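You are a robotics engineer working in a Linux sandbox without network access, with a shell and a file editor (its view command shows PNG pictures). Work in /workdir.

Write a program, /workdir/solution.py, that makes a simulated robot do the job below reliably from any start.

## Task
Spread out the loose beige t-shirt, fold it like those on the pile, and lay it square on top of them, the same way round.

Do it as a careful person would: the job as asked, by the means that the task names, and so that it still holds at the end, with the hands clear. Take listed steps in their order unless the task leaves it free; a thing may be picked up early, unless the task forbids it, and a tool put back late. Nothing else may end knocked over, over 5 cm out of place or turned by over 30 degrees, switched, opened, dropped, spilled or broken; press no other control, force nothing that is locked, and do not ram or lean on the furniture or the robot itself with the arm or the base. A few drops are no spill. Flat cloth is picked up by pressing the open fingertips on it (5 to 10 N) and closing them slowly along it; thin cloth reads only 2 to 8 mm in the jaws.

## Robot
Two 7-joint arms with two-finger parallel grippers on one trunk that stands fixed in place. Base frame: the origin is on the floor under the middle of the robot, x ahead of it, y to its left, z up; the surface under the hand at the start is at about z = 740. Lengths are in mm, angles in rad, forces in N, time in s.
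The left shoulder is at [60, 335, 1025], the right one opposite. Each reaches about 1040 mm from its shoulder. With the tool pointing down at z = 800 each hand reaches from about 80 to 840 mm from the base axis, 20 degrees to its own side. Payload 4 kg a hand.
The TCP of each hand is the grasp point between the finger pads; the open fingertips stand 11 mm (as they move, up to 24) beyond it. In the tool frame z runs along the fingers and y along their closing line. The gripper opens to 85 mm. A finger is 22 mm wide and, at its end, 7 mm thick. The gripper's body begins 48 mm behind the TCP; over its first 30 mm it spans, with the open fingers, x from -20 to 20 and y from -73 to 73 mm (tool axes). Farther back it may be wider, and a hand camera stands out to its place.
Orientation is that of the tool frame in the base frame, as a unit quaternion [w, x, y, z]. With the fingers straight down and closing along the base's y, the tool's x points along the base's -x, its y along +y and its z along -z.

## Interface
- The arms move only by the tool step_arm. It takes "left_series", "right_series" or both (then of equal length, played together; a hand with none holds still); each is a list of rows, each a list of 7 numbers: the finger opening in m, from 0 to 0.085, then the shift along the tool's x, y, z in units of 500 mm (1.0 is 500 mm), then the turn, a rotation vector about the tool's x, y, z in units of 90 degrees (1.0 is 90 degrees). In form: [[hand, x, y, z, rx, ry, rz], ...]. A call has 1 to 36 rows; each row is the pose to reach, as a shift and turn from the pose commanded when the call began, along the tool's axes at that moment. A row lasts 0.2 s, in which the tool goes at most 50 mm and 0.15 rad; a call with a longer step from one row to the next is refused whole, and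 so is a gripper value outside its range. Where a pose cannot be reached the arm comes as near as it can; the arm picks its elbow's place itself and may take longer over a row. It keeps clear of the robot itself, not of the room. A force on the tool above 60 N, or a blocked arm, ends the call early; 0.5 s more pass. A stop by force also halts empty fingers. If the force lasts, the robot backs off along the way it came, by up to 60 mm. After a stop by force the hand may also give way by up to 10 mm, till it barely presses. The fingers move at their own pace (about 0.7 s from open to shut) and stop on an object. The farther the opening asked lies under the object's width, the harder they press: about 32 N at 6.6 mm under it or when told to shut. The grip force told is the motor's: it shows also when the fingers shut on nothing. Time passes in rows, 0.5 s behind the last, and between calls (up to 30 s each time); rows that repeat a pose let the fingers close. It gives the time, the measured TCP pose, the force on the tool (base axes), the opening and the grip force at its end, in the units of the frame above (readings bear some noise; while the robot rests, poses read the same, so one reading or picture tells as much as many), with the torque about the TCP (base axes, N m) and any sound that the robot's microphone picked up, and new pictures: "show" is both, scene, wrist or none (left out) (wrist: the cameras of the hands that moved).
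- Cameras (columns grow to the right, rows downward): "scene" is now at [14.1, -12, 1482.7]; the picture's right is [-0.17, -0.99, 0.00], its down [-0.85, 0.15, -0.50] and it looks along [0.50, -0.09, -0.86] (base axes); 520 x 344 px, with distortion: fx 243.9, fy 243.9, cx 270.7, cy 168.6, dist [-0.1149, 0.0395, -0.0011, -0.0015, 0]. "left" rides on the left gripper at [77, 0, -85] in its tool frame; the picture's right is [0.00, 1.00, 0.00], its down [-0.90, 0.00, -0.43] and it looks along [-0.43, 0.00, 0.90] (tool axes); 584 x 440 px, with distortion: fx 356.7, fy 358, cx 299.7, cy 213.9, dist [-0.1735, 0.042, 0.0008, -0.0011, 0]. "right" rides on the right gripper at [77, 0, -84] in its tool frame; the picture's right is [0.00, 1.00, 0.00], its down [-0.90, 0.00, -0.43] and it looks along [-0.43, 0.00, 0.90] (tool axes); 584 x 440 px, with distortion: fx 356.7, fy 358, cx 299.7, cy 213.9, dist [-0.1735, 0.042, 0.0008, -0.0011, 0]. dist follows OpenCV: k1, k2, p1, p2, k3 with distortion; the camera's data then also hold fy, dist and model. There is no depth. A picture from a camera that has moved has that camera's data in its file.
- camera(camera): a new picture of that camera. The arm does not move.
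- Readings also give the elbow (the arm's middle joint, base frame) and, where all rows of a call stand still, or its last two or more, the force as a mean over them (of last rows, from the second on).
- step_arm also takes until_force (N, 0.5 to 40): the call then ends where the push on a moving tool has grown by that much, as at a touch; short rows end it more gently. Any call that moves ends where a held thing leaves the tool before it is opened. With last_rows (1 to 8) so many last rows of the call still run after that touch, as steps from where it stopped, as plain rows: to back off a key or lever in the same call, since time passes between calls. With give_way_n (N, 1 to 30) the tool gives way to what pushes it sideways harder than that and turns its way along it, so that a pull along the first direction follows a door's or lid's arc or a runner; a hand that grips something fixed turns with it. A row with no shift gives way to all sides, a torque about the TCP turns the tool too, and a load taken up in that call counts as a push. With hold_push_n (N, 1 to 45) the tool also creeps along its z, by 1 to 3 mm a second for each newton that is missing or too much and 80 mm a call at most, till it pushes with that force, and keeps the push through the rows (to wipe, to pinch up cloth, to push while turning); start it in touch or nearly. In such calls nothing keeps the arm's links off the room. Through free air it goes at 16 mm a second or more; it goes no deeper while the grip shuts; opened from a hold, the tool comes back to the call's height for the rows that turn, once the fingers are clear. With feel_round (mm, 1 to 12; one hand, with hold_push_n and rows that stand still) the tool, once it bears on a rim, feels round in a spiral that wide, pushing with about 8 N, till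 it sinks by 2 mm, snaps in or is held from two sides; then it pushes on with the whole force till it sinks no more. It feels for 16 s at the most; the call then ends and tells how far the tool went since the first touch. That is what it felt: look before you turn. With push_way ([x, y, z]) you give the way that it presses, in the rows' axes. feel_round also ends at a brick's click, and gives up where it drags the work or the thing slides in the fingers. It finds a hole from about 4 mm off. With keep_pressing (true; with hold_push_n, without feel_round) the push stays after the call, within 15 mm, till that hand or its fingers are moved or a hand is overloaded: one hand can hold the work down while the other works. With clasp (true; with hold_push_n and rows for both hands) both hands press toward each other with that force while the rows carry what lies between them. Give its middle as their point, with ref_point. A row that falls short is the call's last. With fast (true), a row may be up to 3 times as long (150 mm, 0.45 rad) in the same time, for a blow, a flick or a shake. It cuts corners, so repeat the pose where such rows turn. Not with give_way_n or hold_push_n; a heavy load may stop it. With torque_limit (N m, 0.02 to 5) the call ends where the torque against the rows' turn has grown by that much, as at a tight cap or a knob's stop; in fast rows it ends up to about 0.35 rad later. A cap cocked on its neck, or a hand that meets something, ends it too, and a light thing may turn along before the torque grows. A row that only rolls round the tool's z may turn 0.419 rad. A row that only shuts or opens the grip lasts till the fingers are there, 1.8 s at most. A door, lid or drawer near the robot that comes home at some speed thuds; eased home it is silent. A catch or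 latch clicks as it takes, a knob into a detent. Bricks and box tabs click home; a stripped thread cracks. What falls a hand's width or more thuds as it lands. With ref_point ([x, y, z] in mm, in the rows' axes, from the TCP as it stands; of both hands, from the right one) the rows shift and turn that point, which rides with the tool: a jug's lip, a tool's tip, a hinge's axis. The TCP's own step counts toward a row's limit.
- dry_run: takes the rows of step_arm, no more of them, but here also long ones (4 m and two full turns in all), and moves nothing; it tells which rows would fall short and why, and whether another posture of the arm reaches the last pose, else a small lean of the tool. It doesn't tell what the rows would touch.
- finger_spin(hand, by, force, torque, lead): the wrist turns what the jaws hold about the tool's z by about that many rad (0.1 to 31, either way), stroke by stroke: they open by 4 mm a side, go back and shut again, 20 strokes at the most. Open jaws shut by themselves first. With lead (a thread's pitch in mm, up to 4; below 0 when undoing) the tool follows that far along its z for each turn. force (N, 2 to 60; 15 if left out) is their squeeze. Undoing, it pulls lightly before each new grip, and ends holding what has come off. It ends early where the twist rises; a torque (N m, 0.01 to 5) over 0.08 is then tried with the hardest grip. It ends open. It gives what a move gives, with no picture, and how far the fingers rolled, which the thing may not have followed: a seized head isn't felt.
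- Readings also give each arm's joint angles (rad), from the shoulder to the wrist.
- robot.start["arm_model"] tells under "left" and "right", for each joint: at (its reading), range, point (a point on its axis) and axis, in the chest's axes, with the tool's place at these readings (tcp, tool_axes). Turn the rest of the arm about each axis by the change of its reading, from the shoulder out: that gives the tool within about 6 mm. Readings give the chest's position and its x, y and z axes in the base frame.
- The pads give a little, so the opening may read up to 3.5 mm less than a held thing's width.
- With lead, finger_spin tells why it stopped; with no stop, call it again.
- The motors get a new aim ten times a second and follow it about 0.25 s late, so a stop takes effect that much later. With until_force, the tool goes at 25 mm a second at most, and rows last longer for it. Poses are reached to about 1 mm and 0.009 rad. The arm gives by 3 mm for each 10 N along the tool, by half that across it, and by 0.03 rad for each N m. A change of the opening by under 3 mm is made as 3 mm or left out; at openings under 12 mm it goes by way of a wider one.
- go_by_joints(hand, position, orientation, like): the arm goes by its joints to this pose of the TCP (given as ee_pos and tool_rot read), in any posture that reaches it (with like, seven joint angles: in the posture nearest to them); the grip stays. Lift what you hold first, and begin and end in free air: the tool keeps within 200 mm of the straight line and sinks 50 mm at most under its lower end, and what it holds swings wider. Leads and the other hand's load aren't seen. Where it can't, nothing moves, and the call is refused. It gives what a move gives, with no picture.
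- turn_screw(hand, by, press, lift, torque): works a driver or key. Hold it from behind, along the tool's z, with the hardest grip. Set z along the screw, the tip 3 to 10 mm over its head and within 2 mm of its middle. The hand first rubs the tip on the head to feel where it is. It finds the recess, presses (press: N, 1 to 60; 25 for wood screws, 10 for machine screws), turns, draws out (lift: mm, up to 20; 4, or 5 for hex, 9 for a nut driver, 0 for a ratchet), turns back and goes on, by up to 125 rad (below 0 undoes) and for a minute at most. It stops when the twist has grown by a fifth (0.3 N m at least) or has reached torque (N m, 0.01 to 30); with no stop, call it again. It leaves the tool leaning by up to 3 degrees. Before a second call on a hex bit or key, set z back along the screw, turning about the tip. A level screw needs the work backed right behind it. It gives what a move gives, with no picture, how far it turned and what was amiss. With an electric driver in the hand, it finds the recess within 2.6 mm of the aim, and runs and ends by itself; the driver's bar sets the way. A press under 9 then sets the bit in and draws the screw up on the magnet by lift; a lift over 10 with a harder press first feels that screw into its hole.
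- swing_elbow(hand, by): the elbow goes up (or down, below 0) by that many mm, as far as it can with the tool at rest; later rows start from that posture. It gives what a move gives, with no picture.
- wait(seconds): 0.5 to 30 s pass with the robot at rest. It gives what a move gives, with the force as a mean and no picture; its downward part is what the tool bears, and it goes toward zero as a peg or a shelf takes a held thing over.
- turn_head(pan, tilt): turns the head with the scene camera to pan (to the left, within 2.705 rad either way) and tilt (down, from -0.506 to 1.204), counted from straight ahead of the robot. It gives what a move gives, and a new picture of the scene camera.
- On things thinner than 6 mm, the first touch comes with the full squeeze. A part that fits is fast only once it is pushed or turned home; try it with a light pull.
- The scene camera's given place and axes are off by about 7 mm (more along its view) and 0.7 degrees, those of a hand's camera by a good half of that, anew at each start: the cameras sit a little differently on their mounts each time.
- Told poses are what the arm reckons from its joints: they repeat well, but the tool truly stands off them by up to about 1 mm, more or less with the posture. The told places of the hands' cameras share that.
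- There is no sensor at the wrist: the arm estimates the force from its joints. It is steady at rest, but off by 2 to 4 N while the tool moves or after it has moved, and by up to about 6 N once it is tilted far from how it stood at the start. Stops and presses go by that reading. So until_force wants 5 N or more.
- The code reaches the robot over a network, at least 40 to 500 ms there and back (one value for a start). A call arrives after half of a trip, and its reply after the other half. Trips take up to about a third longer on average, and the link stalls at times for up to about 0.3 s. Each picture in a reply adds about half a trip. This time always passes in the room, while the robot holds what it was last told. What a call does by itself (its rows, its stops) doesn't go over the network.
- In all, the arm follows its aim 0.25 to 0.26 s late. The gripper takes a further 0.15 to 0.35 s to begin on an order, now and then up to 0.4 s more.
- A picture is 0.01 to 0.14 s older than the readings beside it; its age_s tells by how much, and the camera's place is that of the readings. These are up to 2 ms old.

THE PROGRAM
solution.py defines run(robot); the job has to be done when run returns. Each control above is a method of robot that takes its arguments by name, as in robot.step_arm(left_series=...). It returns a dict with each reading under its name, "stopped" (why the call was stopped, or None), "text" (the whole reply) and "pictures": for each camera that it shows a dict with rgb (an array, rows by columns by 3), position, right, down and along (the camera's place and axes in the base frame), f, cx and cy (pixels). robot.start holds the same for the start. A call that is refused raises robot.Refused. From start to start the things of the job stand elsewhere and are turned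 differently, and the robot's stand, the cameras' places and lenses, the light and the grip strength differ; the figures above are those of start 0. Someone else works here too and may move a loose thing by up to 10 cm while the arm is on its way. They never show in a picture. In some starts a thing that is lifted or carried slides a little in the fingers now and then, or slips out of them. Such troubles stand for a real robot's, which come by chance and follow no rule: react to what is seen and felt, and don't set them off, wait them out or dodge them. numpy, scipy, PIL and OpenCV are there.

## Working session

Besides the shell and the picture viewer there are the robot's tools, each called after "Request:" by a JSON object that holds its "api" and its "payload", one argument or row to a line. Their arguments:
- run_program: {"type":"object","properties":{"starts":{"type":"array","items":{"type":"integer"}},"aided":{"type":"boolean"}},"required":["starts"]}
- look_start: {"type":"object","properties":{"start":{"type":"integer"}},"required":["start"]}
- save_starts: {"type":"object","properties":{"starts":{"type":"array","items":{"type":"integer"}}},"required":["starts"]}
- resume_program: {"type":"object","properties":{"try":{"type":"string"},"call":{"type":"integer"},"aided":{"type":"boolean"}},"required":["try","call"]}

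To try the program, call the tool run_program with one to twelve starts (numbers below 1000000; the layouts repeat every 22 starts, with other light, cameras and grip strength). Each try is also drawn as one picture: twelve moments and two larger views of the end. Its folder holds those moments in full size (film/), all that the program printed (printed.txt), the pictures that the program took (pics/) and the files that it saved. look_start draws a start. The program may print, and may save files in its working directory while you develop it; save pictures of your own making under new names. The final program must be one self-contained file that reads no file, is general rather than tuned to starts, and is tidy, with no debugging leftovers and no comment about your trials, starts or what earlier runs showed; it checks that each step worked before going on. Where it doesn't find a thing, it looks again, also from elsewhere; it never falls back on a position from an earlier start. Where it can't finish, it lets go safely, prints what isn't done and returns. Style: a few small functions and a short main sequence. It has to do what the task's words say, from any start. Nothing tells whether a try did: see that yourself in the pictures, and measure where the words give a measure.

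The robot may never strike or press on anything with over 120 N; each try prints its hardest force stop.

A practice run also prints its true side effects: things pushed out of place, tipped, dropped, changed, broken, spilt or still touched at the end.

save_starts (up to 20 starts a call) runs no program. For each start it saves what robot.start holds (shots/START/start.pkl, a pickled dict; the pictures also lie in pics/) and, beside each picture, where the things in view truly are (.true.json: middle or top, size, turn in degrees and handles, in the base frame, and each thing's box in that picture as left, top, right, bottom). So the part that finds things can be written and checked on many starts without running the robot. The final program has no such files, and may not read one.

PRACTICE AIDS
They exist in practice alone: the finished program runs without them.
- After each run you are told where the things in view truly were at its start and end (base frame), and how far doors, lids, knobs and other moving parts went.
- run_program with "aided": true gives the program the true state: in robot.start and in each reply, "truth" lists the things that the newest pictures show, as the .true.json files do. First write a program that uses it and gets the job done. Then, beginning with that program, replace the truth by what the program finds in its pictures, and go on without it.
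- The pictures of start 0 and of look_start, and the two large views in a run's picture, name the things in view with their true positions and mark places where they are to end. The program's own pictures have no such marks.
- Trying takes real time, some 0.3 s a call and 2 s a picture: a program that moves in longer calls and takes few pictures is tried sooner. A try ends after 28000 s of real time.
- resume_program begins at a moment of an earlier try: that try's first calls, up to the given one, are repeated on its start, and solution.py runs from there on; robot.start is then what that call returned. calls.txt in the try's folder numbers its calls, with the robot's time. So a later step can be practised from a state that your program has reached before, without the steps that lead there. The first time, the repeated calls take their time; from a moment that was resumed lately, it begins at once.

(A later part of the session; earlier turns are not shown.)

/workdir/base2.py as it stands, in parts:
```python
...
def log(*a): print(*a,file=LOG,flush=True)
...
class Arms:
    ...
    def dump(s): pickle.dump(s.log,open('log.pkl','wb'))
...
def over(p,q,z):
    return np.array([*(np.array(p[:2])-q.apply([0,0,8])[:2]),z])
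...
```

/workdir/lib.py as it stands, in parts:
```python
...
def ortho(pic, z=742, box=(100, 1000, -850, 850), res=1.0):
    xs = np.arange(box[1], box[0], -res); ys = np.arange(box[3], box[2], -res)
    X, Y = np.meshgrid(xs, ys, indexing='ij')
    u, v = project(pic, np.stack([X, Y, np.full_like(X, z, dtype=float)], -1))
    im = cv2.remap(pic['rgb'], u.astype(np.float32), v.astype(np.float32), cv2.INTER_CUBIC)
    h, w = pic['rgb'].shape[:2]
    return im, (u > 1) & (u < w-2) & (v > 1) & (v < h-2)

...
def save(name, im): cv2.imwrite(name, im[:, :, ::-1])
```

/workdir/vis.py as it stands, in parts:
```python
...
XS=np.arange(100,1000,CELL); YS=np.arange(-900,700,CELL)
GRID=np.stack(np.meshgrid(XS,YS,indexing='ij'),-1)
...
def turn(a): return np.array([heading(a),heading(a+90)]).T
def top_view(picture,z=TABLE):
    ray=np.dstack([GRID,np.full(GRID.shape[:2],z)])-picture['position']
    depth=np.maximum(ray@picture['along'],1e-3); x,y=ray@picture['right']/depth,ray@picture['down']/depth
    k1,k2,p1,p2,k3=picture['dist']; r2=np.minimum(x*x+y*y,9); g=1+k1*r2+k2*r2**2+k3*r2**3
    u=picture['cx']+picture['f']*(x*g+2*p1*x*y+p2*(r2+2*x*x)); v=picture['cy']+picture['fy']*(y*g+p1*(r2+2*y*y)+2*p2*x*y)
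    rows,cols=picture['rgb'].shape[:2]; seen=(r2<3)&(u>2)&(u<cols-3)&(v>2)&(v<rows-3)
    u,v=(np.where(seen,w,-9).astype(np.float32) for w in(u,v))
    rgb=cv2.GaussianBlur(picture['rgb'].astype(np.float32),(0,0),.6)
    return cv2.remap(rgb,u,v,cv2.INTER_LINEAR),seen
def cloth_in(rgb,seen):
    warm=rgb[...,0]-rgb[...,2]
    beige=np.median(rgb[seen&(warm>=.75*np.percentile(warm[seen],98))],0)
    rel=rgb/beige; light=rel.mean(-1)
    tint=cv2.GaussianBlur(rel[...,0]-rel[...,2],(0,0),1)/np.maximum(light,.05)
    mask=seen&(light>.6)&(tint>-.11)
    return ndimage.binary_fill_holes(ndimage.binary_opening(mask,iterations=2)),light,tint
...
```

View /workdir/pics/s.png

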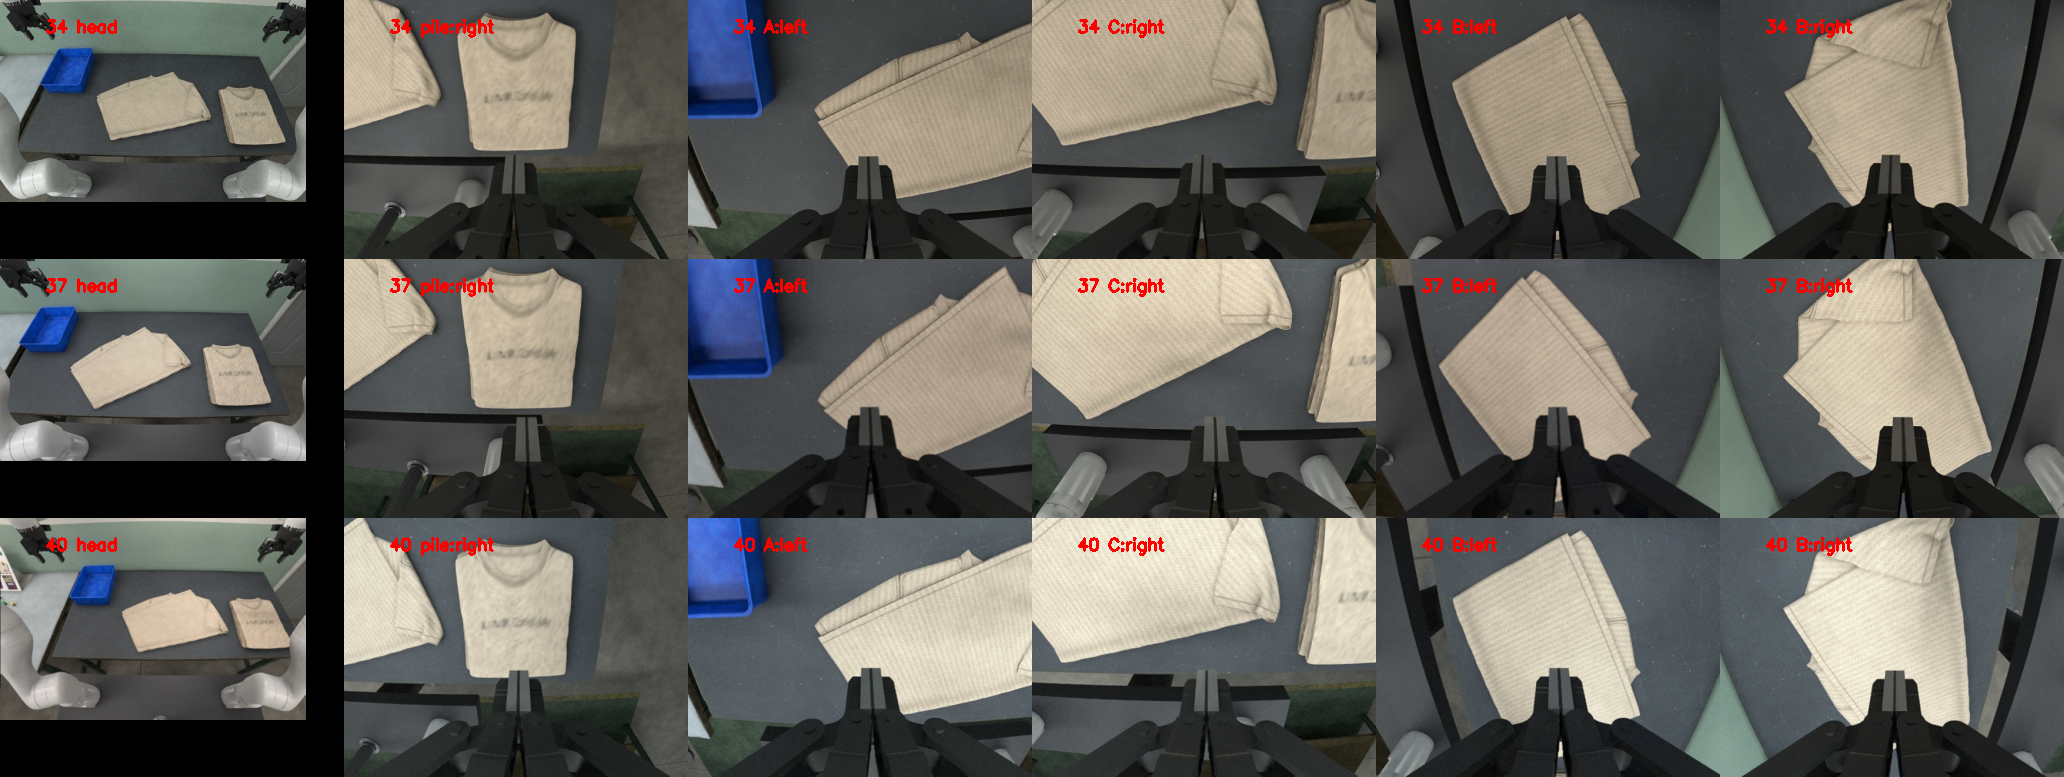

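```bash
cd /workdir; cat > v6.py <<'E'
import pickle,glob,numpy as np,cv2
from scipy import ndimage
from scipy.spatial import cKDTree
from scipy.optimize import least_squares
from scipy.spatial.transform import Rotation as Rot
import vis
from vis import GRID,XS,YS,CELL,turn,cloth_in
P0=np.array([[486,284],[712,-157],[431,-213],[531,272],[656,-93]],float)-[656,-93]
def frame(t):
    P=np.array([c[:2] for c in t['own_corners']]+[t['neck'][:2]]); Q=P0
    A=Q-Q.mean(0);B=P-P.mean(0)
    a=np.degrees(np.arctan2((A[:,0]*B[:,1]-A[:,1]*B[:,0]).sum(),(A*B).sum()))
    return P.mean(0)-turn(a)@Q.mean(0),a
def top_view(picture,z,hand):
    ray=np.dstack([GRID,np.full(GRID.shape[:2],z)])-picture['position']
    depth=np.maximum(ray@picture['along'],1e-3); x,y=ray@picture['right']/depth,ray@picture['down']/depth
    k1,k2,p1,p2,k3=picture['dist']; r2=np.minimum(x*x+y*y,9); g=1+k1*r2+k2*r2**2+k3*r2**3
    u=picture['cx']+picture['f']*(x*g+2*p1*x*y+p2*(r2+2*x*x)); v=picture['cy']+picture['fy']*(y*g+p1*(r2+2*y*y)+2*p2*x*y)
    rows,cols=picture['rgb'].shape[:2]; seen=(r2<3)&(u>2)&(u<cols-3)&(v>2)&(v<rows-3)
    if hand: seen&=y<np.clip(np.abs(x)-.08,.08,.3)
    u,v=(np.where(seen,w,-9).astype(np.float32) for w in(u,v))
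    rgb=cv2.GaussianBlur(picture['rgb'].astype(np.float32),(0,0),.6)
    return cv2.remap(rgb,u,v,cv2.INTER_LINEAR),seen
Z=746
def outline(pic,hand,c):
    rgb,seen=top_view(pic,Z,hand); m=cloth_in(rgb,seen)[0]
    lab,n=ndimage.label(m); near=np.linalg.norm(GRID-c,axis=-1)<220
    k=np.bincount(lab[near&m]).argmax(); m=lab==k
    e=m&~ndimage.binary_erosion(m)&ndimage.binary_erosion(seen,iterations=3)
    return GRID[e]
if __name__=='__main__':
    D={}
    for r in sorted(glob.glob('runs/019_*')):
        L={l['tag']:l for l in pickle.load(open(r+'/log.pkl','rb')) if l['pictures']}
        t=[t for t in L['head']['truth'] if t['name']=='beige t-shirt'][0]; c=np.array(t['centre'][:2])
        d={'frame':frame(t)}
        for tag,cam in [('head','scene')]+[(t,h) for t in 'ACB' for h in('left','right')]:
            p=L[tag]['pictures'][cam]; d[tag,cam]=(outline(p,cam!='scene',c),{k:np.array(p[k]) for k in('position','right','down','along')})
        D[r]=d
    pickle.dump(D,open('cal.pkl','wb'))
E
python v6.py; cat > v7.py <<'E'
from v6 import *
D=pickle.load(open('cal.pkl','rb'))
loc=lambda P,f:(P-f[0])@turn(f[1])
allp=np.vstack([loc(v[0],d['frame']) for d in D.values() for k,v in d.items() if k!='frame' and k[1]!='scene'])
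T=cKDTree(allp); ref=allp[::20].copy()
for _ in range(3): ref=np.array([allp[i].mean(0) for i in T.query_ball_point(ref,9)])
RT=cKDTree(ref); N=[]
for p in ref:
    q=ref[RT.query_ball_point(p,12)]; q=q-q.mean(0); N.append(np.linalg.eigh(q.T@q)[1][:,0])
N=np.array(N); cen=ref.mean(0)
def err(P,f):
    P=loc(P,f)
    def res(x):
        Q=(P-cen)@turn(x[2]).T*(1+x[3]/100)+cen+x[:2]; i=RT.query(Q)[1]; return ((Q-ref[i])*N[i]).sum(1)
    return least_squares(res,[0,0,0,0],loss='soft_l1',f_scale=2,diff_step=None).x
def moved(P,cam,x):
    A=np.array([cam['right'],cam['down'],cam['along']]).T; C=cam['position']
    ray=Rot.from_rotvec(A@x[3:]).apply(np.c_[P,np.full(len(P),Z)]-C); C=C+A@x[:3]
    return (C+ray*((Z-C[2])/ray[:,2:]))[:,:2]
SIG=np.array([3.5,3.5,5,.007,.007,.007])
def calib(d,tags,free,w):
    S,sc=d['head','scene']; W=[(d[t,h][0][::5],d[t,h][1],k) for t in tags for k,h in enumerate(('left','right'))]
    ST=cKDTree(S); NS=np.array([np.linalg.eigh(np.cov(S[i].T))[1][:,0] for i in ST.query_ball_point(S,12)]); Sm=np.array([S[i].mean(0) for i in ST.query_ball_point(S,5)])
    def res(x):
        x=x.reshape(3,6); P=np.vstack([moved(p,c,x[1+k]*SIG*.55*free) for p,c,k in W]); Q=moved(Sm,sc,x[0]*SIG); i=cKDTree(Q).query(P)[1]
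        r=((P-Q[i])*NS[i]).sum(1); return np.r_[r/np.sqrt(1+(r/6)**2)**.5*w,x.ravel()]
    x=least_squares(res,np.zeros(18)).x.reshape(3,6); return moved(S,sc,x[0]*SIG)
np.set_printoptions(precision=1,suppress=True)
def rep(name,f):
    E=np.array([err(f(d),d['frame']) for d in D.values()]); print(name,'mean',E.mean(0),'sd',E.std(0),'max',np.abs(E).max(0))
rep('scene',lambda d:d['head','scene'][0])
for tags in('B','AC','ACB'): rep(tags,lambda d:np.vstack([d[t,h][0] for t in tags for h in('left','right')]))
for tags in('B','ACB'):
  for free in(0,1):
    for w in(.1,.3): rep(f'cal {tags} {free} {w}',lambda d:calib(d,tags,free,w))
np.save('ref.npy',ref)
E
python v7.py
```

```text
scene mean [ 2.3 -0.4 -0.5  0.6] sd [ 9.4 10.2  0.6  1. ] max [18.6 18.5  1.7  2.5]
B mean [-0.4  0.3 -0.1  0. ] sd [1.8 1.7 0.5 0.7] max [2.9 3.8 1.1 1.3]
AC mean [ 0.4 -0.3  0.1 -0.1] sd [2.7 2.  0.3 0.4] max [5.5 3.1 0.6 0.8]
ACB mean [ 0. -0.  0. -0.] sd [1.8 1.2 0.3 0.4] max [4.1 1.8 0.5 0.9]
cal B 0 0.1 mean [ 0.6  1.3 -0.4  0.1] sd [2.2 3.4 0.4 0.7] max [4.7 9.1 1.2 1.3]
cal B 0 0.3 mean [ 0.5  1.2 -0.2  0.1] sd [2.1 3.1 0.5 0.7] max [4.7 9.1 1.  1.3]
cal B 1 0.1 mean [-0.6  0.2 -0.3  0. ] sd [1.8 2.  0.4 0.6] max [2.8 3.4 1.1 1.1]
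cal B 1 0.3 mean [-2.7 -0.3 -0.  -0.2] sd [1.7 1.5 0.2 0.6] max [5.1 2.5 0.4 0.9]
cal ACB 0 0.1 mean [ 2.3 -1.4 -0.3  0.3] sd [5.7 7.4 0.6 0.9] max [11.1 16.3  1.7  2.5]
cal ACB 0 0.3 mean [ 2.2 -1.5 -0.2  0.3] sd [5.7 7.4 0.6 0.9] max [11.1 16.3  1.7  2.5]
cal ACB 1 0.1 mean [-0.4  0.  -0.  -0. ] sd [1.2 0.8 0.2 0.4] max [2.6 1.9 0.4 0.7]
cal ACB 1 0.3 mean [-1.1  0.3  0.2  0.2] sd [0.9 0.6 0.1 0.2] max [2.7 1.5 0.3 0.5]
```

```bash
cd /workdir; for k in 0 1 2 3 4 5 6 7 9 10 11; do echo "== $k $(grep VARIANT runs/016_start$k/log.txt)"; grep -E "^frame|^moved|truth (unf|spread)" runs/016_start$k/log.txt | cut -c1-130; done; grep -B3 -A2 "\] drag" runs/016_start5/log.txt | cut -c1-150
```

```text
== 0 VARIANT sep 0 rel 0 ryaw 90 sweep 0
frame [-8.01372488 -1.94146704] 0.4048688906571117
frame [  0.77188245 -14.04439371] 3.080315376906124
   truth unfolded [[216, 54, 648], [224, -376, 643], [646, -455, 766], [685, 213, 744]] [819.0, -147.0, 742.0] 0.87 766.0
   truth spread [[216, 72, 732], [223, -375, 743], [764, -462, 742], [732, 226, 741]] [879.0, -117.0, 742.0] 0.95 763.0
frame [-29. -10.] 2.994547702328165
== 1 VARIANT sep 1 rel 0 ryaw 90 sweep 1
frame [-7.96761675 -0.76067848] -0.5968835139814492
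frame [  1.97276342 -13.72809504] 2.289211297637345
moved [-308.70504051  338.32890838] [0. 0. 0.]
   truth unfolded [[171, 216, 674], [169, -230, 740], [631, -299, 761], [665, 375, 741]] [805.0, 18.0, 742.0] 0.92 763.0
   truth spread [[171, 234, 727], [178, -203, 753], [714, -311, 744], [686, 378, 741]] [835.0, 32.0, 742.0] 0.95 761.0
frame [-23. -11.] 1.4310125350525051
== 2 VARIANT sep 2 rel 0 ryaw 90 sweep 0
frame [-9.34843652 -0.14506169] -0.5871196921950042
frame [  1.14222159 -18.35930262] 2.1758359007340236
moved [-288.96420752  352.58443291] [0. 0. 0.]
   truth unfolded [[172, 172, 677], [125, -261, 746], [603, -346, 761], [673, 317, 741]] [801.0, -44.0, 742.0] 0.91 767.0
   truth spread [[173, 187, 730], [175, -260, 751], [713, -362, 747], [689, 324, 741]] [837.0, -20.0, 742.0] 0.94 760.0
frame [-21. -13.] 1.4256187912225866
== 3 VARIANT sep 0 rel 1 ryaw 90 sweep 1
frame [-10.30959204  -2.22178627] -0.26113218309471065
frame [ -1.4217369  -13.78554716] 2.239636929415023
   truth unfolded [[214, 162, 690], [231, -207, 732], [705, -372, 762], [715, 326, 742]] [848.0, -30.0, 742.0] 0.93 771.0
   truth spread [[221, 181, 725], [259, -213, 748], [766, -361, 746], [748, 337, 741]] [884.0, -18.0, 742.0] 0.96 769.0
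frame [-24. -11.] -0.17793663141038718
== 4 VARIANT sep 1 rel 1 ryaw 90 sweep 0
frame [-7.80548751 -7.13593731] -0.2078654358895848
frame [  2.74627318 -25.46547681] 2.726864837452897
moved [-313.69863842  344.78003037] [0. 0. 0.]
   truth unfolded [[218, 172, 753], [212, -302, 752], [635, -347, 759], [679, 319, 741]] [819.0, -37.0, 742.0] 0.93 771.0
   truth spread [[255, 186, 754], [244, -279, 758], [681, -330, 758], [687, 324, 741]] [843.0, -19.0, 742.0] 0.92 774.0
frame [-15. -12.] 2.6529195944322503
== 5 VARIANT sep 2 rel 1 ryaw 90 sweep 1
frame [-9.4768077   0.46568557] -0.9569580909664201
frame [ -2.76187673 -13.9459216 ] 1.4391272454858028
moved [-289.58123885  348.32858873] [0. 0. 0.]
   truth unfolded [[174, 195, 691], [173, -266, 702], [632, -335, 758], [682, 334, 741]] [817.0, -24.0, 742.0] 0.93 761.0
   truth spread [[171, 202, 728], [172, -252, 751], [713, -357, 743], [691, 334, 741]] [833.0, -14.0, 742.0] 0.96 760.0
frame [-25.  -7.] 0.9526764804602159
== 6 VARIANT sep 0 rel 0 ryaw 330 sweep 0
frame [-10.62671154   0.04654726] -0.2187283670152684
frame [ -2.37968014 -11.36796971] 2.168326780428828
   truth unfolded [[165, 135, 746], [144, -271, 749], [601, -352, 757], [630, 309, 741]] [771.0, -44.0, 742.0] 0.91 773.0
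   truth spread [[175, 161, 737], [212, -222, 747], [726, -357, 747], [700, 333, 741]] [841.0, -13.0, 742.0] 0.95 773.0
frame [-17.  -6.] 1.5481576989779677
== 7 VARIANT sep 1 rel 0 ryaw 330 sweep 1
frame [-6.33973104  0.01514445] -0.9888178929446638
frame [  2.17216148 -15.69623538] 2.100404824518683
moved [-313.79609551  343.42784094] [0. 0. 0.]
   truth unfolded [[169, 181, 681], [163, -267, 687], [624, -354, 755], [646, 310, 741]] [786.0, -45.0, 742.0] 0.89 766.0
   truth spread [[174, 193, 727], [189, -267, 754], [687, -324, 759], [692, 333, 741]] [842.0, -14.0, 742.0] 0.96 762.0
frame [-16.  -7.] 1.994353776366205
== 9 VARIANT sep 0 rel 1 ryaw 330 sweep 1
frame [-9.59020658  2.38397876] -0.5065199180977868
frame [ -1.66506879 -10.82880594] 1.9848866286467246
   truth unfolded [[183, 229, 762], [223, -166, 759], [641, -270, 761], [625, 416, 741]] [767.0, 69.0, 742.0] 0.89 777.0
   truth spread [[257, 269, 769], [290, -133, 760], [723, -256, 742], [704, 433, 741]] [841.0, 86.0, 742.0] 0.9 775.0
frame [-17.  -7.] 1.8167020094104607
== 10 VARIANT sep 1 rel 1 ryaw 330 sweep 0
frame [-5.94102827 -0.66493752] -1.2925581957811578
frame [ 0.39975305 -7.82445206] 1.323734368510892
moved [-313.55594186  343.15963514] [0. 0. 0.]
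   truth unfolded [[173, 133, 661], [219, -231, 746], [632, -332, 756], [638, 325, 741]] [800.0, -21.0, 742.0] 0.9 766.0
   truth spread [[172, 170, 725], [252, -204, 746], [671, -312, 756], [693, 336, 741]] [842.0, -13.0, 742.0] 0.94 763.0
frame [-16.  -6.] 0.36377783886457454
== 11 VARIANT sep 2 rel 1 ryaw 330 sweep 1
frame [-7.80307357 -3.55194827] -0.7166342548291101
frame [  2.39459213 -20.00919327] 2.262390607122191
moved [-284.8187815   349.52511934] [0. 0. 0.]
   truth unfolded [[217, 47, 686], [239, -378, 755], [696, -441, 755], [716, 219, 741]] [868.0, -127.0, 742.0] 0.92 765.0
   truth spread [[223, 70, 727], [258, -364, 755], [732, -425, 754], [743, 228, 741]] [897.0, -116.0, 742.0] 0.95 765.0
frame [-11.  -9.] 2.703504641767384
[4] over t=21.0 real=2 l:[549, 212, 816] F[1, 0, 1] g40.0 j-0.8 r:[567, -130, 815] F[0, 0, 2] g40.0 j-1.2 
[5] down t=22.6 real=8 l:[548, 211, 770] F[2, 0, 2] g40.0 j-0.8 r:[566, -129, 771] F[-1, -1, 0] g40.0 j-1.2 
[6] press t=24.0 real=15 l:[548, 211, 767] F[1, 0, 6] g40.0 j-0.8 r:[567, -127, 766] F[-2, 0, 8] g40.8 j-1.2 
[7] drag t=27.0 real=44 l:[770, 192, 767] F[-3, 0, 6] g40.4 j-0.8 r:[780, -146, 764] F[-4, 1, 6] g40.4 j-1.0 
[8] away t=31.0 real=19 l:[560, 478, 1118] F[0, 2, 1] g40.0 j0.2 r:[561, -481, 1116] F[0, 0, 0] g40.0 j0.1 
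   truth dragged [[658, 372, 748], [873, -69, 742], [599, -122, 753], [703, 358, 741]] [815.0, -6.0, 742.0] 0.53 774.0
--
[36] over t=96.8 real=19 l:[750, 145, 815] F[1, 1, 1] g40.4 j-0.6 r:[755, -196, 813] F[-1, -2, -1] g40.8 j-0.9 
[37] down t=98.4 real=7 l:[750, 145, 770] F[0, 0, 1] g40.4 j-0.6 r:[756, -195, 771] F[0, -1, -1] g40.8 j-0.9 
[38] press t=99.9 real=11 l:[750, 145, 768] F[1, 0, 5] g40.4 j-0.6 r:[756, -195, 765] F[-2, -1, 6] g40.8 j-0.9 
[39] drag t=101.6 real=18 l:[793, 162, 767] F[-1, 0, 4] g40.4 j-0.6 r:[793, -177, 765] F[-4, -2, 5] g39.6 j-0.9 
[40] away t=104.8 real=14 l:[559, 480, 1117] F[0, 1, 1] g40.4 j0.3 r:[562, -480, 1116] F[-1, 0, -1] g39.3 j0.1 
   truth spread [[171, 202, 728], [172, -252, 751], [713, -357, 743], [691, 334, 741]] [833.0, -14.0, 742.0] 0.96 760.0
```

```bash
cd /workdir; cat > p1.py <<'E'
"""Spread out the loose t-shirt, fold it like those on the pile and lay it on top of them.

Lengths are in mm and angles in degrees. A shirt's own frame has its origin at the back of the
neck, x toward the collar and y to the left.
"""
import cv2
import numpy as np
from scipy import ndimage
from scipy.optimize import least_squares
from scipy.spatial import cKDTree
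from scipy.spatial.transform import Rotation

TABLE = 740.0
CLOTH = TABLE + 6                 # height of the outline of a shirt that lies on the table
HANDS = ('left', 'right')
SIDE = {'left': 1, 'right': -1}
AXES = ('right', 'down', 'along')

CELL = 2.0                        # pictures are redrawn from above on this grid
GRID = np.stack(np.meshgrid(np.arange(100, 1050, CELL), np.arange(-900, 700, CELL), indexing='ij'), -1)

PEAK, HEM, HALF_WIDTH = 21, -675, 238
HALF = [(0, 0), (2, 45), (PEAK, 76), (3, 96), (-6, 143), (-32, 205), (-147, 362), (-272, 278),
        (-250, 235), (HEM, HALF_WIDTH)]
PATTERN = np.array(HALF + [(x, -y) for x, y in HALF[:0:-1]], float)

# A crease is (heading of its normal, distance from the neck); what lies beyond it is turned over.
HEM_UP = {'hem': (194, 330)}
SLEEVE_IN = {'sleeve': (-72, 160)}
STRIP = {'left': (90, 140), 'right': (-90, 140)}
FOLDED = {**STRIP, 'fold': (180, 350)}


class Trouble(Exception):
    """A step did not go as planned."""


def heading(angle):
    return np.array([np.cos(np.radians(angle)), np.sin(np.radians(angle))])


def turn(angle):
    return np.array([heading(angle), heading(angle + 90)]).T


# ---------------------------------------------------------------- pictures

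def remounted(picture, error):
    """The picture with its camera shifted and turned, in its own axes, by a mounting error."""
    axes = np.array([picture[k] for k in AXES]).T
    turned = axes @ Rotation.from_rotvec(error[3:]).as_matrix()
    return dict(picture, position=picture['position'] + axes @ error[:3], **dict(zip(AXES, turned.T)))


def rays_to(picture, points, z):
    points = np.concatenate([points, np.full(points.shape[:-1] + (1,), z)], -1)
    return (points - picture['position']) @ np.array([picture[k] for k in AXES]).T


def where_rays_land(picture, rays, z):
    rays, eye = rays @ np.array([picture[k] for k in AXES]), picture['position']
    return (eye + rays * (z - eye[2]) / rays[:, 2:])[:, :2]


def top_view(picture, z):
    """The plane at height z as seen from above, and which of its cells the camera sees."""
    rays = rays_to(picture, GRID, z)
    x, y = (np.clip(rays[..., i] / np.maximum(rays[..., 2], 1), -2, 2) for i in (0, 1))
    k1, k2, p1, p2, k3 = picture['dist']
    r2 = x * x + y * y
    bend = 1 + r2 * (k1 + r2 * (k2 + r2 * k3))
    u = picture['cx'] + picture['f'] * (x * bend + 2 * p1 * x * y + p2 * (r2 + 2 * x * x))
    v = picture['cy'] + picture['fy'] * (y * bend + 2 * p2 * x * y + p1 * (r2 + 2 * y * y))
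    rows, columns = picture['rgb'].shape[:2]
    seen = (r2 < 3) & (u > 2) & (u < columns - 3) & (v > 2) & (v < rows - 3)
    if picture['camera'] in HANDS:
        seen &= y < np.clip(np.abs(x) - 0.08, 0.08, 0.3)          # the shut fingers hide the rest
    u, v = (np.where(seen, w, -9).astype(np.float32) for w in (u, v))
    rgb = cv2.GaussianBlur(picture['rgb'].astype(np.float32), (0, 0), 0.6)
    return cv2.remap(rgb, u, v, cv2.INTER_LINEAR), seen


def cloth_in(rgb, seen):
    """The beige cells, judged against the warmest colour in view."""
    warmth = rgb[..., 0] - rgb[..., 2]
    if not seen.any() or np.percentile(warmth[seen], 98) < 8:
        return np.zeros_like(seen)
    share = rgb / np.median(rgb[seen & (warmth >= 0.75 * np.percentile(warmth[seen], 98))], 0)
    light = share.mean(-1)
    tint = cv2.GaussianBlur(share[..., 0] - share[..., 2], (0, 0), 1) / np.maximum(light, 0.05)
    return ndimage.binary_fill_holes(ndimage.binary_opening(seen & (light > 0.6) & (tint > -0.11), iterations=2))


def patches_in(cloth):
    """The separate pieces of cloth, largest first."""
    labels, count = ndimage.label(ndimage.binary_opening(cloth, iterations=7))
    cores = [labels == k for k in range(1, count + 1)]
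    cores = sorted((c for c in cores if c.sum() * CELL ** 2 > 100 ** 2), key=np.sum, reverse=True)
    return [ndimage.binary_dilation(c, iterations=12, mask=cloth) for c in cores]


def outline_of(patch, seen):
    """Points on the patch's edge, without those where the view cuts it off."""
    return GRID[patch & ~ndimage.binary_erosion(patch) & ndimage.binary_erosion(seen, iterations=3)]


def outline_near(picture, place, z):
    rgb, seen = top_view(picture, z)
    close = np.linalg.norm(GRID - place, axis=-1) < 200
    patch = max(patches_in(cloth_in(rgb, seen)), key=lambda p: (p & close).sum(), default=None)
    if patch is None or not (patch & close).any():
        raise Trouble(f"the {picture['camera']} camera shows no cloth where it should")
    return outline_of(patch, seen)


def mounting_errors(scene, hand_pictures, place):
    """The errors of the three cameras that make all their views of one outline agree."""
    names = ('scene',) + HANDS
    spread = np.outer([1, 0.55, 0.55], [3.5, 3.5, 5, 0.007, 0.007, 0.007])
    line = outline_near(scene, place, CLOTH)
    stretches = [line[i] for i in cKDTree(line).query_ball_point(line, 8) if len(i) > 3]
    normals = np.array([np.linalg.eigh(np.cov(s.T))[1][:, 0] for s in stretches])
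    views = [(scene, rays_to(scene, np.array([s.mean(0) for s in stretches]), CLOTH))]
    views += [(p, rays_to(p, outline_near(p, place, CLOTH)[::5], CLOTH)) for p in hand_pictures]

    def landed(x):
        errors = dict(zip(names, x.reshape(3, 6) * spread))
        points = [where_rays_land(remounted(p, errors[p['camera']]), rays, CLOTH) for p, rays in views]
        return points[0], np.vstack(points[1:])

    def disagreement(x, match, weight):
        theirs, ours = landed(x)
        return np.r_[((ours - theirs[match]) * normals[match]).sum(1) * weight, x]

    x = np.zeros(18)
    for slack in (40, 20, 10, 6, 4, 4):
        theirs, ours = landed(x)
        apart, match = cKDTree(theirs).query(ours)
        x = least_squares(disagreement, x, args=(match, 0.25 / np.hypot(1, (apart / slack) ** 2))).x
    return dict(zip(names, x.reshape(3, 6) * spread))


def far_edge_of_table(scene, place):
    """The x of the sharpest change of colour beyond a place on the table."""
    rgb, seen = top_view(scene, TABLE)
    bare = seen & ~ndimage.binary_dilation(cloth_in(rgb, seen), iterations=5)
    bare &= np.abs(GRID[..., 1] - place[1]) < 250
    change = np.linalg.norm(ndimage.gaussian_filter1d(rgb, 2, axis=0, order=1), axis=-1)
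    rows = [i for i in range(len(GRID)) if GRID[i, 0, 0] > place[0] and bare[i].sum() > 60]
    return GRID[max(rows, key=lambda i: np.median(change[i, bare[i]])), 0, 0]


def height_of_top(first, second, place):
    """The height at which two views of the cloth around a place show the same markings."""
    around = (np.abs(GRID - place) < [170, 110]).all(-1)

    def likeness(z):
        (a, seen_a), (b, seen_b) = top_view(first, z), top_view(second, z)
        return np.corrcoef(*(v.mean(-1)[around & seen_a & seen_b] for v in (a, b)))[0, 1]

    rough = max(np.arange(TABLE + 8, TABLE + 130, 12), key=likeness)
    return max(rough + np.arange(-8, 9, 4), key=likeness)


# ---------------------------------------------------------------- the shirt's shape

def mirror(points, crease):
    normal = heading(crease[0])
    return points - 2 * np.multiply.outer(np.dot(points, normal) - crease[1], normal)


def cut(polygon, normal, distance):
    """The part of a polygon that lies short of a line."""
    beyond, kept = polygon @ normal - distance, []
    for i, point in enumerate(polygon):
        if (beyond[i - 1] < 0) != (beyond[i] < 0):
            kept.append(point + (polygon[i - 1] - point) * beyond[i] / (beyond[i] - beyond[i - 1]))
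        if beyond[i] < 0:
            kept.append(point)
    return np.array(kept).reshape(-1, 2)


def beyond_polygon(points, polygon):
    """Distance from the polygon's edge, below zero inside it."""
    edges = np.roll(polygon, -1, 0) - polygon
    offsets = points[:, None] - polygon
    along = np.clip((offsets * edges).sum(-1) / ((edges ** 2).sum(-1) + 1e-9), 0, 1)
    distance = np.linalg.norm(offsets - along[..., None] * edges, axis=-1).min(1)
    straddles = (offsets[..., 1] < 0) != (offsets[..., 1] < edges[:, 1])
    leftward = (edges[:, 0] * offsets[..., 1] - edges[:, 1] * offsets[..., 0]) * edges[:, 1] > 0
    return np.where((straddles & leftward).sum(1) % 2, -distance, distance)


class Shirt:
    """The sewing pattern, turned over along some creases and fitted to an outline.

    The creases of a neat fold keep their heading; all others are free to turn.
    """

    def __init__(self, outline, creases):
        self.outline, self.expected = outline, creases
        self.slack = np.array([(0.3, 20) if name in FOLDED else (5, 20) for name in creases]).reshape(-1, 2)
        guesses = [self.guess(angle) for angle in range(-45, 46, 9)]
        best = min(guesses, key=lambda x: np.abs(self.gaps(x)).mean())
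        gaps = self.gaps(least_squares(self.cost, best, loss='soft_l1', x_scale='jac', max_nfev=30).x)
        self.misfit = np.percentile(np.abs(gaps), 90)

    def guess(self, angle):
        """Parameters that put the pattern, at this heading, within the outline's bounds."""
        x = np.r_[0, 0, angle, np.zeros(self.slack.size)]
        self.gaps(x)
        seen, model = self.outline @ turn(angle), np.vstack(self.pieces)
        x[:2] = turn(angle) @ (seen.min(0) + seen.max(0) - model.min(0) - model.max(0)) / 2
        return x

    def gaps(self, x):
        """Take on these parameters; tell how far the outline lies outside the model."""
        self.neck, self.angle = x[:2], x[2]
        changes = x[3:].reshape(-1, 2) * self.slack
        self.creases = {name: crease + change for (name, crease), change in zip(self.expected.items(), changes)}
        self.pieces = [PATTERN]
        for name, (angle, distance) in self.creases.items():
            flaps = [] if name in FOLDED else [cut(p, -heading(angle), -distance) for p in self.pieces]
            kept = [cut(p, heading(angle), distance) for p in self.pieces]
            self.pieces = [p for p in kept + [mirror(p, (angle, distance)) for p in flaps] if len(p) > 2]
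        points = self.own(self.outline[::4])
        return np.min([beyond_polygon(points, p) for p in self.pieces], 0)

    def cost(self, x):
        return np.r_[self.gaps(x) / 5, x[3:]]

    def at(self, x, y):
        return self.neck + turn(self.angle) @ [x, y]

    def own(self, points):
        return (points - self.neck) @ turn(self.angle)

    def turned_over(self, name, x, y):
        """Where a point of the pattern beyond the named crease has come to lie."""
        return self.at(*mirror(np.array([x, y], float), self.creases[name]))

    def edge(self, point, outward):
        """How far out from a point the outline really runs; zero where none runs near it."""
        out, aside = ((self.outline - point) @ turn(outward)).T
        close = (np.abs(aside) < 15) & (np.abs(out) < 35)
        return np.percentile(out[close], 70) if close.sum() > 4 else 0.0
E
cat > v8.py <<'E'
import pickle,glob,time
from p1 import *
import lib,v6
np.set_printoptions(precision=1,suppress=True,linewidth=160)
def pic(l,c): return dict({k:(np.array(v) if k in AXES+('position',) else v) for k,v in l['pictures'][c].items()},camera=c)
def draw(p,s,z=CLOTH,box=(150,950,-500,550),res=2.,marks=()):
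    im=np.ascontiguousarray(lib.ortho(p,z,box,res)[0]); px=lambda P:np.int32(np.c_[(box[3]-P[:,1])/res,(box[1]-P[:,0])/res]*8)
    for q in px(s.outline[::3])//8: cv2.circle(im,tuple(map(int,q)),0,(0,255,0))
    cv2.polylines(im,[px(q@turn(s.angle).T+s.neck) for q in s.pieces],True,(255,0,0),1,cv2.LINE_AA,3)
    for m in marks: cv2.drawMarker(im,tuple(map(int,px(np.array([m]))[0]//8)),(0,0,255),cv2.MARKER_CROSS,9)
    return im
def sheet(ims,cols):
    H=max(i.shape[0] for i in ims); W=max(i.shape[1] for i in ims); ims=[np.pad(i,((0,H-i.shape[0]),(0,W-i.shape[1]),(0,0))) for i in ims]
    while len(ims)%cols: ims.append(np.zeros_like(ims[0]))
    lib.save('pics/s.png',np.vstack([np.hstack(ims[i:i+cols]) for i in range(0,len(ims),cols)]))
if __name__=='__main__':
  ims=[]
  for r in sorted(glob.glob('runs/019_*')):
    L={l['tag']:l for l in pickle.load(open(r+'/log.pkl','rb')) if l['pictures']}
    t=[t for t in L['head']['truth'] if t['name']=='beige t-shirt'][0]; o,th=v6.frame(t)
    pt=[t for t in L['pile']['truth'] if t['name']=='folded beige t-shirt']; pc=max(pt,key=lambda t:t['centre'][2])['centre']
    t0=time.time(); sc=pic(L['head'],'scene'); P=patches_in(cloth_in(*top_view(sc,CLOTH))); c=GRID[P[0]].mean(0); pp=GRID[P[1]].mean(0)
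    E=mounting_errors(sc,[pic(L[t],h) for t in 'ACB' for h in HANDS],c); t1=time.time()
    sc=remounted(sc,E['scene']); far=far_edge_of_table(sc,c)
    s=Shirt(outline_near(sc,c,CLOTH),{**HEM_UP,**SLEEVE_IN}); t2=time.time()
    pw=remounted(pic(L['pile'],'right'),E['right']); z=height_of_top(sc,pw,pp); t3=time.time()
    p=Shirt(outline_near(pw,pp,z-6),FOLDED); k=p.creases; mid=p.at((PEAK-k['fold'][1])/2,(k['left'][1]-k['right'][1])/2)
    print(r[-2:],len(P),'far',far-pc[0]+229,'neck',(s.neck-o)@turn(th),round(s.angle-th,1),*s.creases.values(),round(s.misfit,1),'| pile rough',pp-pc[:2],z,mid-pc[:2],round(p.angle,1),np.array([PEAK+k['fold'][1],k['left'][1]+k['right'][1],p.misfit]),np.diff([t0,t1,t2,t3]))
    if len(ims)<4: ims+=[draw(sc,s,box=(int(c[0]-300),int(c[0]+320),int(c[1]-350),int(c[1]+400)),res=1.3,marks=[c[:2] for c in t['own_corners']]),draw(pw,p,z-6,(pc[0]-220,pc[0]+220,pc[1]-200,pc[1]+200),.95)]
  sheet(ims,4)
E
python v8.py
```

```text
34 2 far 708.0 neck [-3.2 11.6] -1.1 [193.8 334.6] [-72.9 178.6] 7.0 | pile rough [-17.1   6. ] 764.0 [-0.3  7.6] 1.6 [366.9 271.9   4.5] [0.6 0.2 0.8]
35 2 far 708.0 neck [-3.5 10.3] -1.3 [194.  334.6] [-70.3 174. ] 6.5 | pile rough [ 12.7 -29.3] 756.0 [-2.3  9.5] 1.0 [373.8 274.9   3.8] [0.6 0.2 0.9]
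36 2 far 706.0 neck [-3.7  8.8] -1.8 [194.1 334.2] [-70.8 174.8] 7.0 | pile rough [  8.  -14.6] 760.0 [-2.2  5.5] 1.6 [371.6 276.8   4.2] [0.7 0.2 1. ]
37 2 far 708.0 neck [-4.5  8.4] -2.1 [194.4 334.2] [-69.  171.7] 6.8 | pile rough [-13.7  -2. ] 760.0 [-2.  4.] 0.9 [372.7 281.5   4.7] [0.8 0.2 1. ]
38 2 far 710.0 neck [-0.8  6.2] -1.5 [194.5 332.9] [-69.6 168.6] 8.3 | pile rough [-11.8   4.4] 768.0 [ 1.3 -4.6] 0.4 [364.5 270.3   4.2] [0.6 0.2 0.7]
39 2 far 708.0 neck [-3.5 13.6] -0.9 [193.8 333.4] [-75.8 188.7] 6.9 | pile rough [ -6.2 -19.6] 764.0 [1.4 7.1] 1.3 [366.  271.2   4.5] [0.6 0.2 0.7]
40 2 far 712.0 neck [-1.1  7.3] -1.6 [194.3 334.6] [-73.2 176.2] 7.1 | pile rough [ -4.4 -20.8] 764.0 [4.6 1.8] 1.1 [359.3 286.1   4.2] [0.5 0.2 0.7]
41 2 far 710.0 neck [-2.9  8.4] -1.7 [194.4 334.4] [-69.9 170.6] 7.6 | pile rough [-0.3  7.7] 764.0 [-2.   8.2] 0.7 [369.  272.9   4.9] [0.6 0.2 0.8]
42 2 far 706.0 neck [-2.   5.1] -1.5 [194.5 332.8] [-70.2 167.9] 8.0 | pile rough [ 21.2 -15.8] 760.0 [-1.6  8.1] 1.5 [369.5 273.6   4.3] [0.7 0.2 1. ]
43 2 far 708.0 neck [-2.6  9.4] -1.4 [194.2 335. ] [-72.7 176.6] 7.2 | pile rough [  3.  -31.4] 764.0 [-2.8 -0.9] 0.4 [369.5 282.3   4.7] [0.6 0.2 0.7]
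```

View /workdir/pics/s.png

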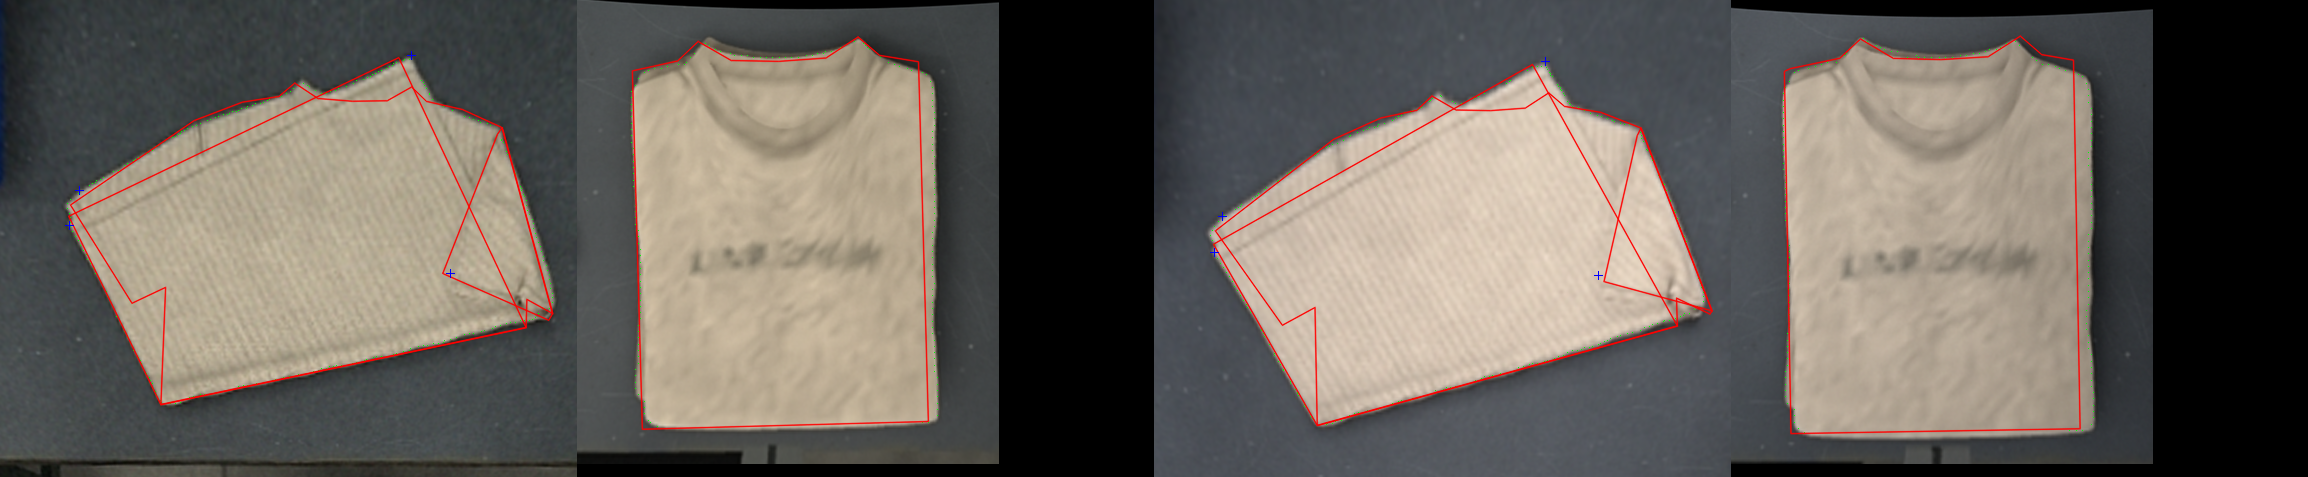

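```bash
cd /workdir; python - <<'E'
s=open('p1.py').read()
s=s.replace('''    return GRID[patch & ~ndimage.binary_erosion(patch) & ndimage.binary_erosion(seen, iterations=3)]
''','''    contours = cv2.findContours(patch.astype(np.uint8), cv2.RETR_EXTERNAL, cv2.CHAIN_APPROX_NONE)[0]
    columns, rows = np.vstack(contours)[:, 0].T
    return GRID[rows, columns][ndimage.binary_erosion(seen, iterations=3)[rows, columns]]
''')
s=s.replace("PEAK, HEM, HALF_WIDTH = 21, -675, 238","PEAK, HEM, HALF_WIDTH = 21, -675, 245").replace("(-250, 235)","(-250, 240)")
s=s.replace("HEM_UP = {'hem': (194, 330)}","HEM_UP = {'hem': (194, 335)}").replace("(-72, 160)","(-72, 175)")
s=s.replace("< [170, 110]","< [130, 90]")
open('p1.py','w').write(s)
E
python v8.py | cut -c1-200; cat > v9.py <<'E'
from v8 import *
# run 16: where the tested grasp points lie in the fitted model (rigid offset of the scene camera taken out by the truth)
ims=[]
for r in sorted(glob.glob('runs/019_*'))[:5]:
    L={l['tag']:l for l in pickle.load(open(r+'/log.pkl','rb')) if l['pictures']}
    t=[t for t in L['head']['truth'] if t['name']=='beige t-shirt'][0]; o,th=v6.frame(t); F=lambda p:o+turn(th)@np.array(p,float)
    sc=pic(L['head'],'scene'); c=np.array(t['centre'][:2])
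    E=mounting_errors(sc,[pic(L[t],h) for t in 'ACB' for h in HANDS],c); sc=remounted(sc,E['scene'])
    s=Shirt(outline_near(sc,c,CLOTH),{**HEM_UP,**SLEEVE_IN}); yaw=th+27; n,e=heading(yaw),heading(yaw+90); Y=s.angle+2*s.creases['hem'][0]-360
    pr=F((56,-64))+e*28-n*17; pl=F((-326,284)); ps=F((-226,-156))
    print('sleeve',mirror(s.own(ps),s.creases['sleeve']),s.own(ps),'to',s.own(F((-150,-356))),'R',mirror(s.own(pr),s.creases['hem']),np.array([s.edge(pr-e*0,Y),s.edge(pr-n*10-e*10,Y-90)+10]),'L',mirror(s.own(pl),s.creases['hem']),round(s.edge(pl,Y+90),1),round(Y-yaw,1))
E
python v9.py
```

```text
34 2 far 710.0 neck [-2.4 10.1] -0.7 [193.4 334.5] [-69.9 169.1] 7.2 | pile rough [-17.1   6. ] 768.0 [1.1 2.4] 0.8 [362.  281.3   4.7] [0.6 0.2 0.8]
35 2 far 708.0 neck [-3.2 10.8] -1.0 [193.5 334.4] [-70.8 175.1] 6.5 | pile rough [ 12.7 -29.3] 764.0 [-0.7  3.2] 0.3 [367.5 284.    5.1] [0.6 0.2 0.8]
36 2 far 706.0 neck [-2.7  8.9] -1.1 [193.5 334.4] [-70.5 173.2] 6.7 | pile rough [  8.  -14.6] 764.0 [-0.3  1.5] 0.7 [366.  283.8   4.7] [0.6 0.2 0.8]
37 2 far 708.0 neck [-4.2  8.8] -1.4 [193.7 334.4] [-70.3 173.9] 6.9 | pile rough [-13.7  -2. ] 764.0 [-1.5  1.2] 0.2 [369.5 284.8   5.2] [0.6 0.2 0.8]
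38 2 far 712.0 neck [-0.4  8.5] -0.9 [193.5 334.1] [-70.2 171.3] 6.8 | pile rough [-11.8   4.4] 772.0 [2.3 1. ] 0.7 [361.3 278.6   4.9] [0.6 0.2 0.8]
39 2 far 708.0 neck [-2.3 10.5] -0.7 [193.5 334. ] [-69.9 170. ] 6.6 | pile rough [ -6.2 -19.6] 768.0 [2.3 1.4] 1.0 [362.4 280.5   4.9] [0.6 0.2 0.8]
40 2 far 712.0 neck [-1.3  9.9] -0.8 [193.4 334.6] [-71.2 174.5] 6.1 | pile rough [ -4.4 -20.8] 768.0 [6.7 3.3] 0.6 [354.5 281.4   4.5] [0.6 0.2 0.8]
41 2 far 710.0 neck [-2.2  9.5] -1.0 [193.6 334.4] [-69.8 169.9] 6.4 | pile rough [-0.3  7.7] 768.0 [-0.3  2.9] 0.4 [367.  281.8   4.8] [0.6 0.2 0.7]
42 2 far 706.0 neck [-3.  10.1] -0.7 [193.4 333.7] [-70.9 172.9] 7.0 | pile rough [ 21.2 -15.8] 764.0 [-0.  3.] 0.9 [366.  282.9   4.4] [0.6 0.2 0.9]
43 2 far 710.0 neck [-3.2  8.9] -0.9 [193.5 334.3] [-70.3 173. ] 6.4 | pile rough [  3.  -31.4] 768.0 [-1.3 -0.4] 0.5 [366.8 282.3   5.3] [0.6 0.2 1. ]
sleeve [-161.7 -332.2] [-221.7 -168.7] to [-143.4 -367.8] R [-653.2 -219.1] [18.3 27.1] L [-480.5  233.6] 8.8 -0.9
sleeve [-162.9 -333.9] [-219.9 -170.6] to [-140.5 -369.3] R [-653.2 -221.4] [19.5 27.3] L [-479.9  231.1] 11.6 -1.0
sleeve [-161.9 -333.5] [-220.1 -169.2] to [-140.3 -367.7] R [-653.5 -220. ] [18.6 27.8] L [-479.9  232.5] 10.3 -1.0
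sleeve [-158.8 -334.2] [-217.6 -170.3] to [-136.6 -368.4] R [-654.7 -222.3] [17.2 28.5] L [-480.7  230. ] 13.2 -1.1
sleeve [-162.9 -335.1] [-223.1 -167.9] to [-144.1 -366.7] R [-651.3 -217.6] [20.8 29.3] L [-478.4  235. ] 7.2 -1.0
```

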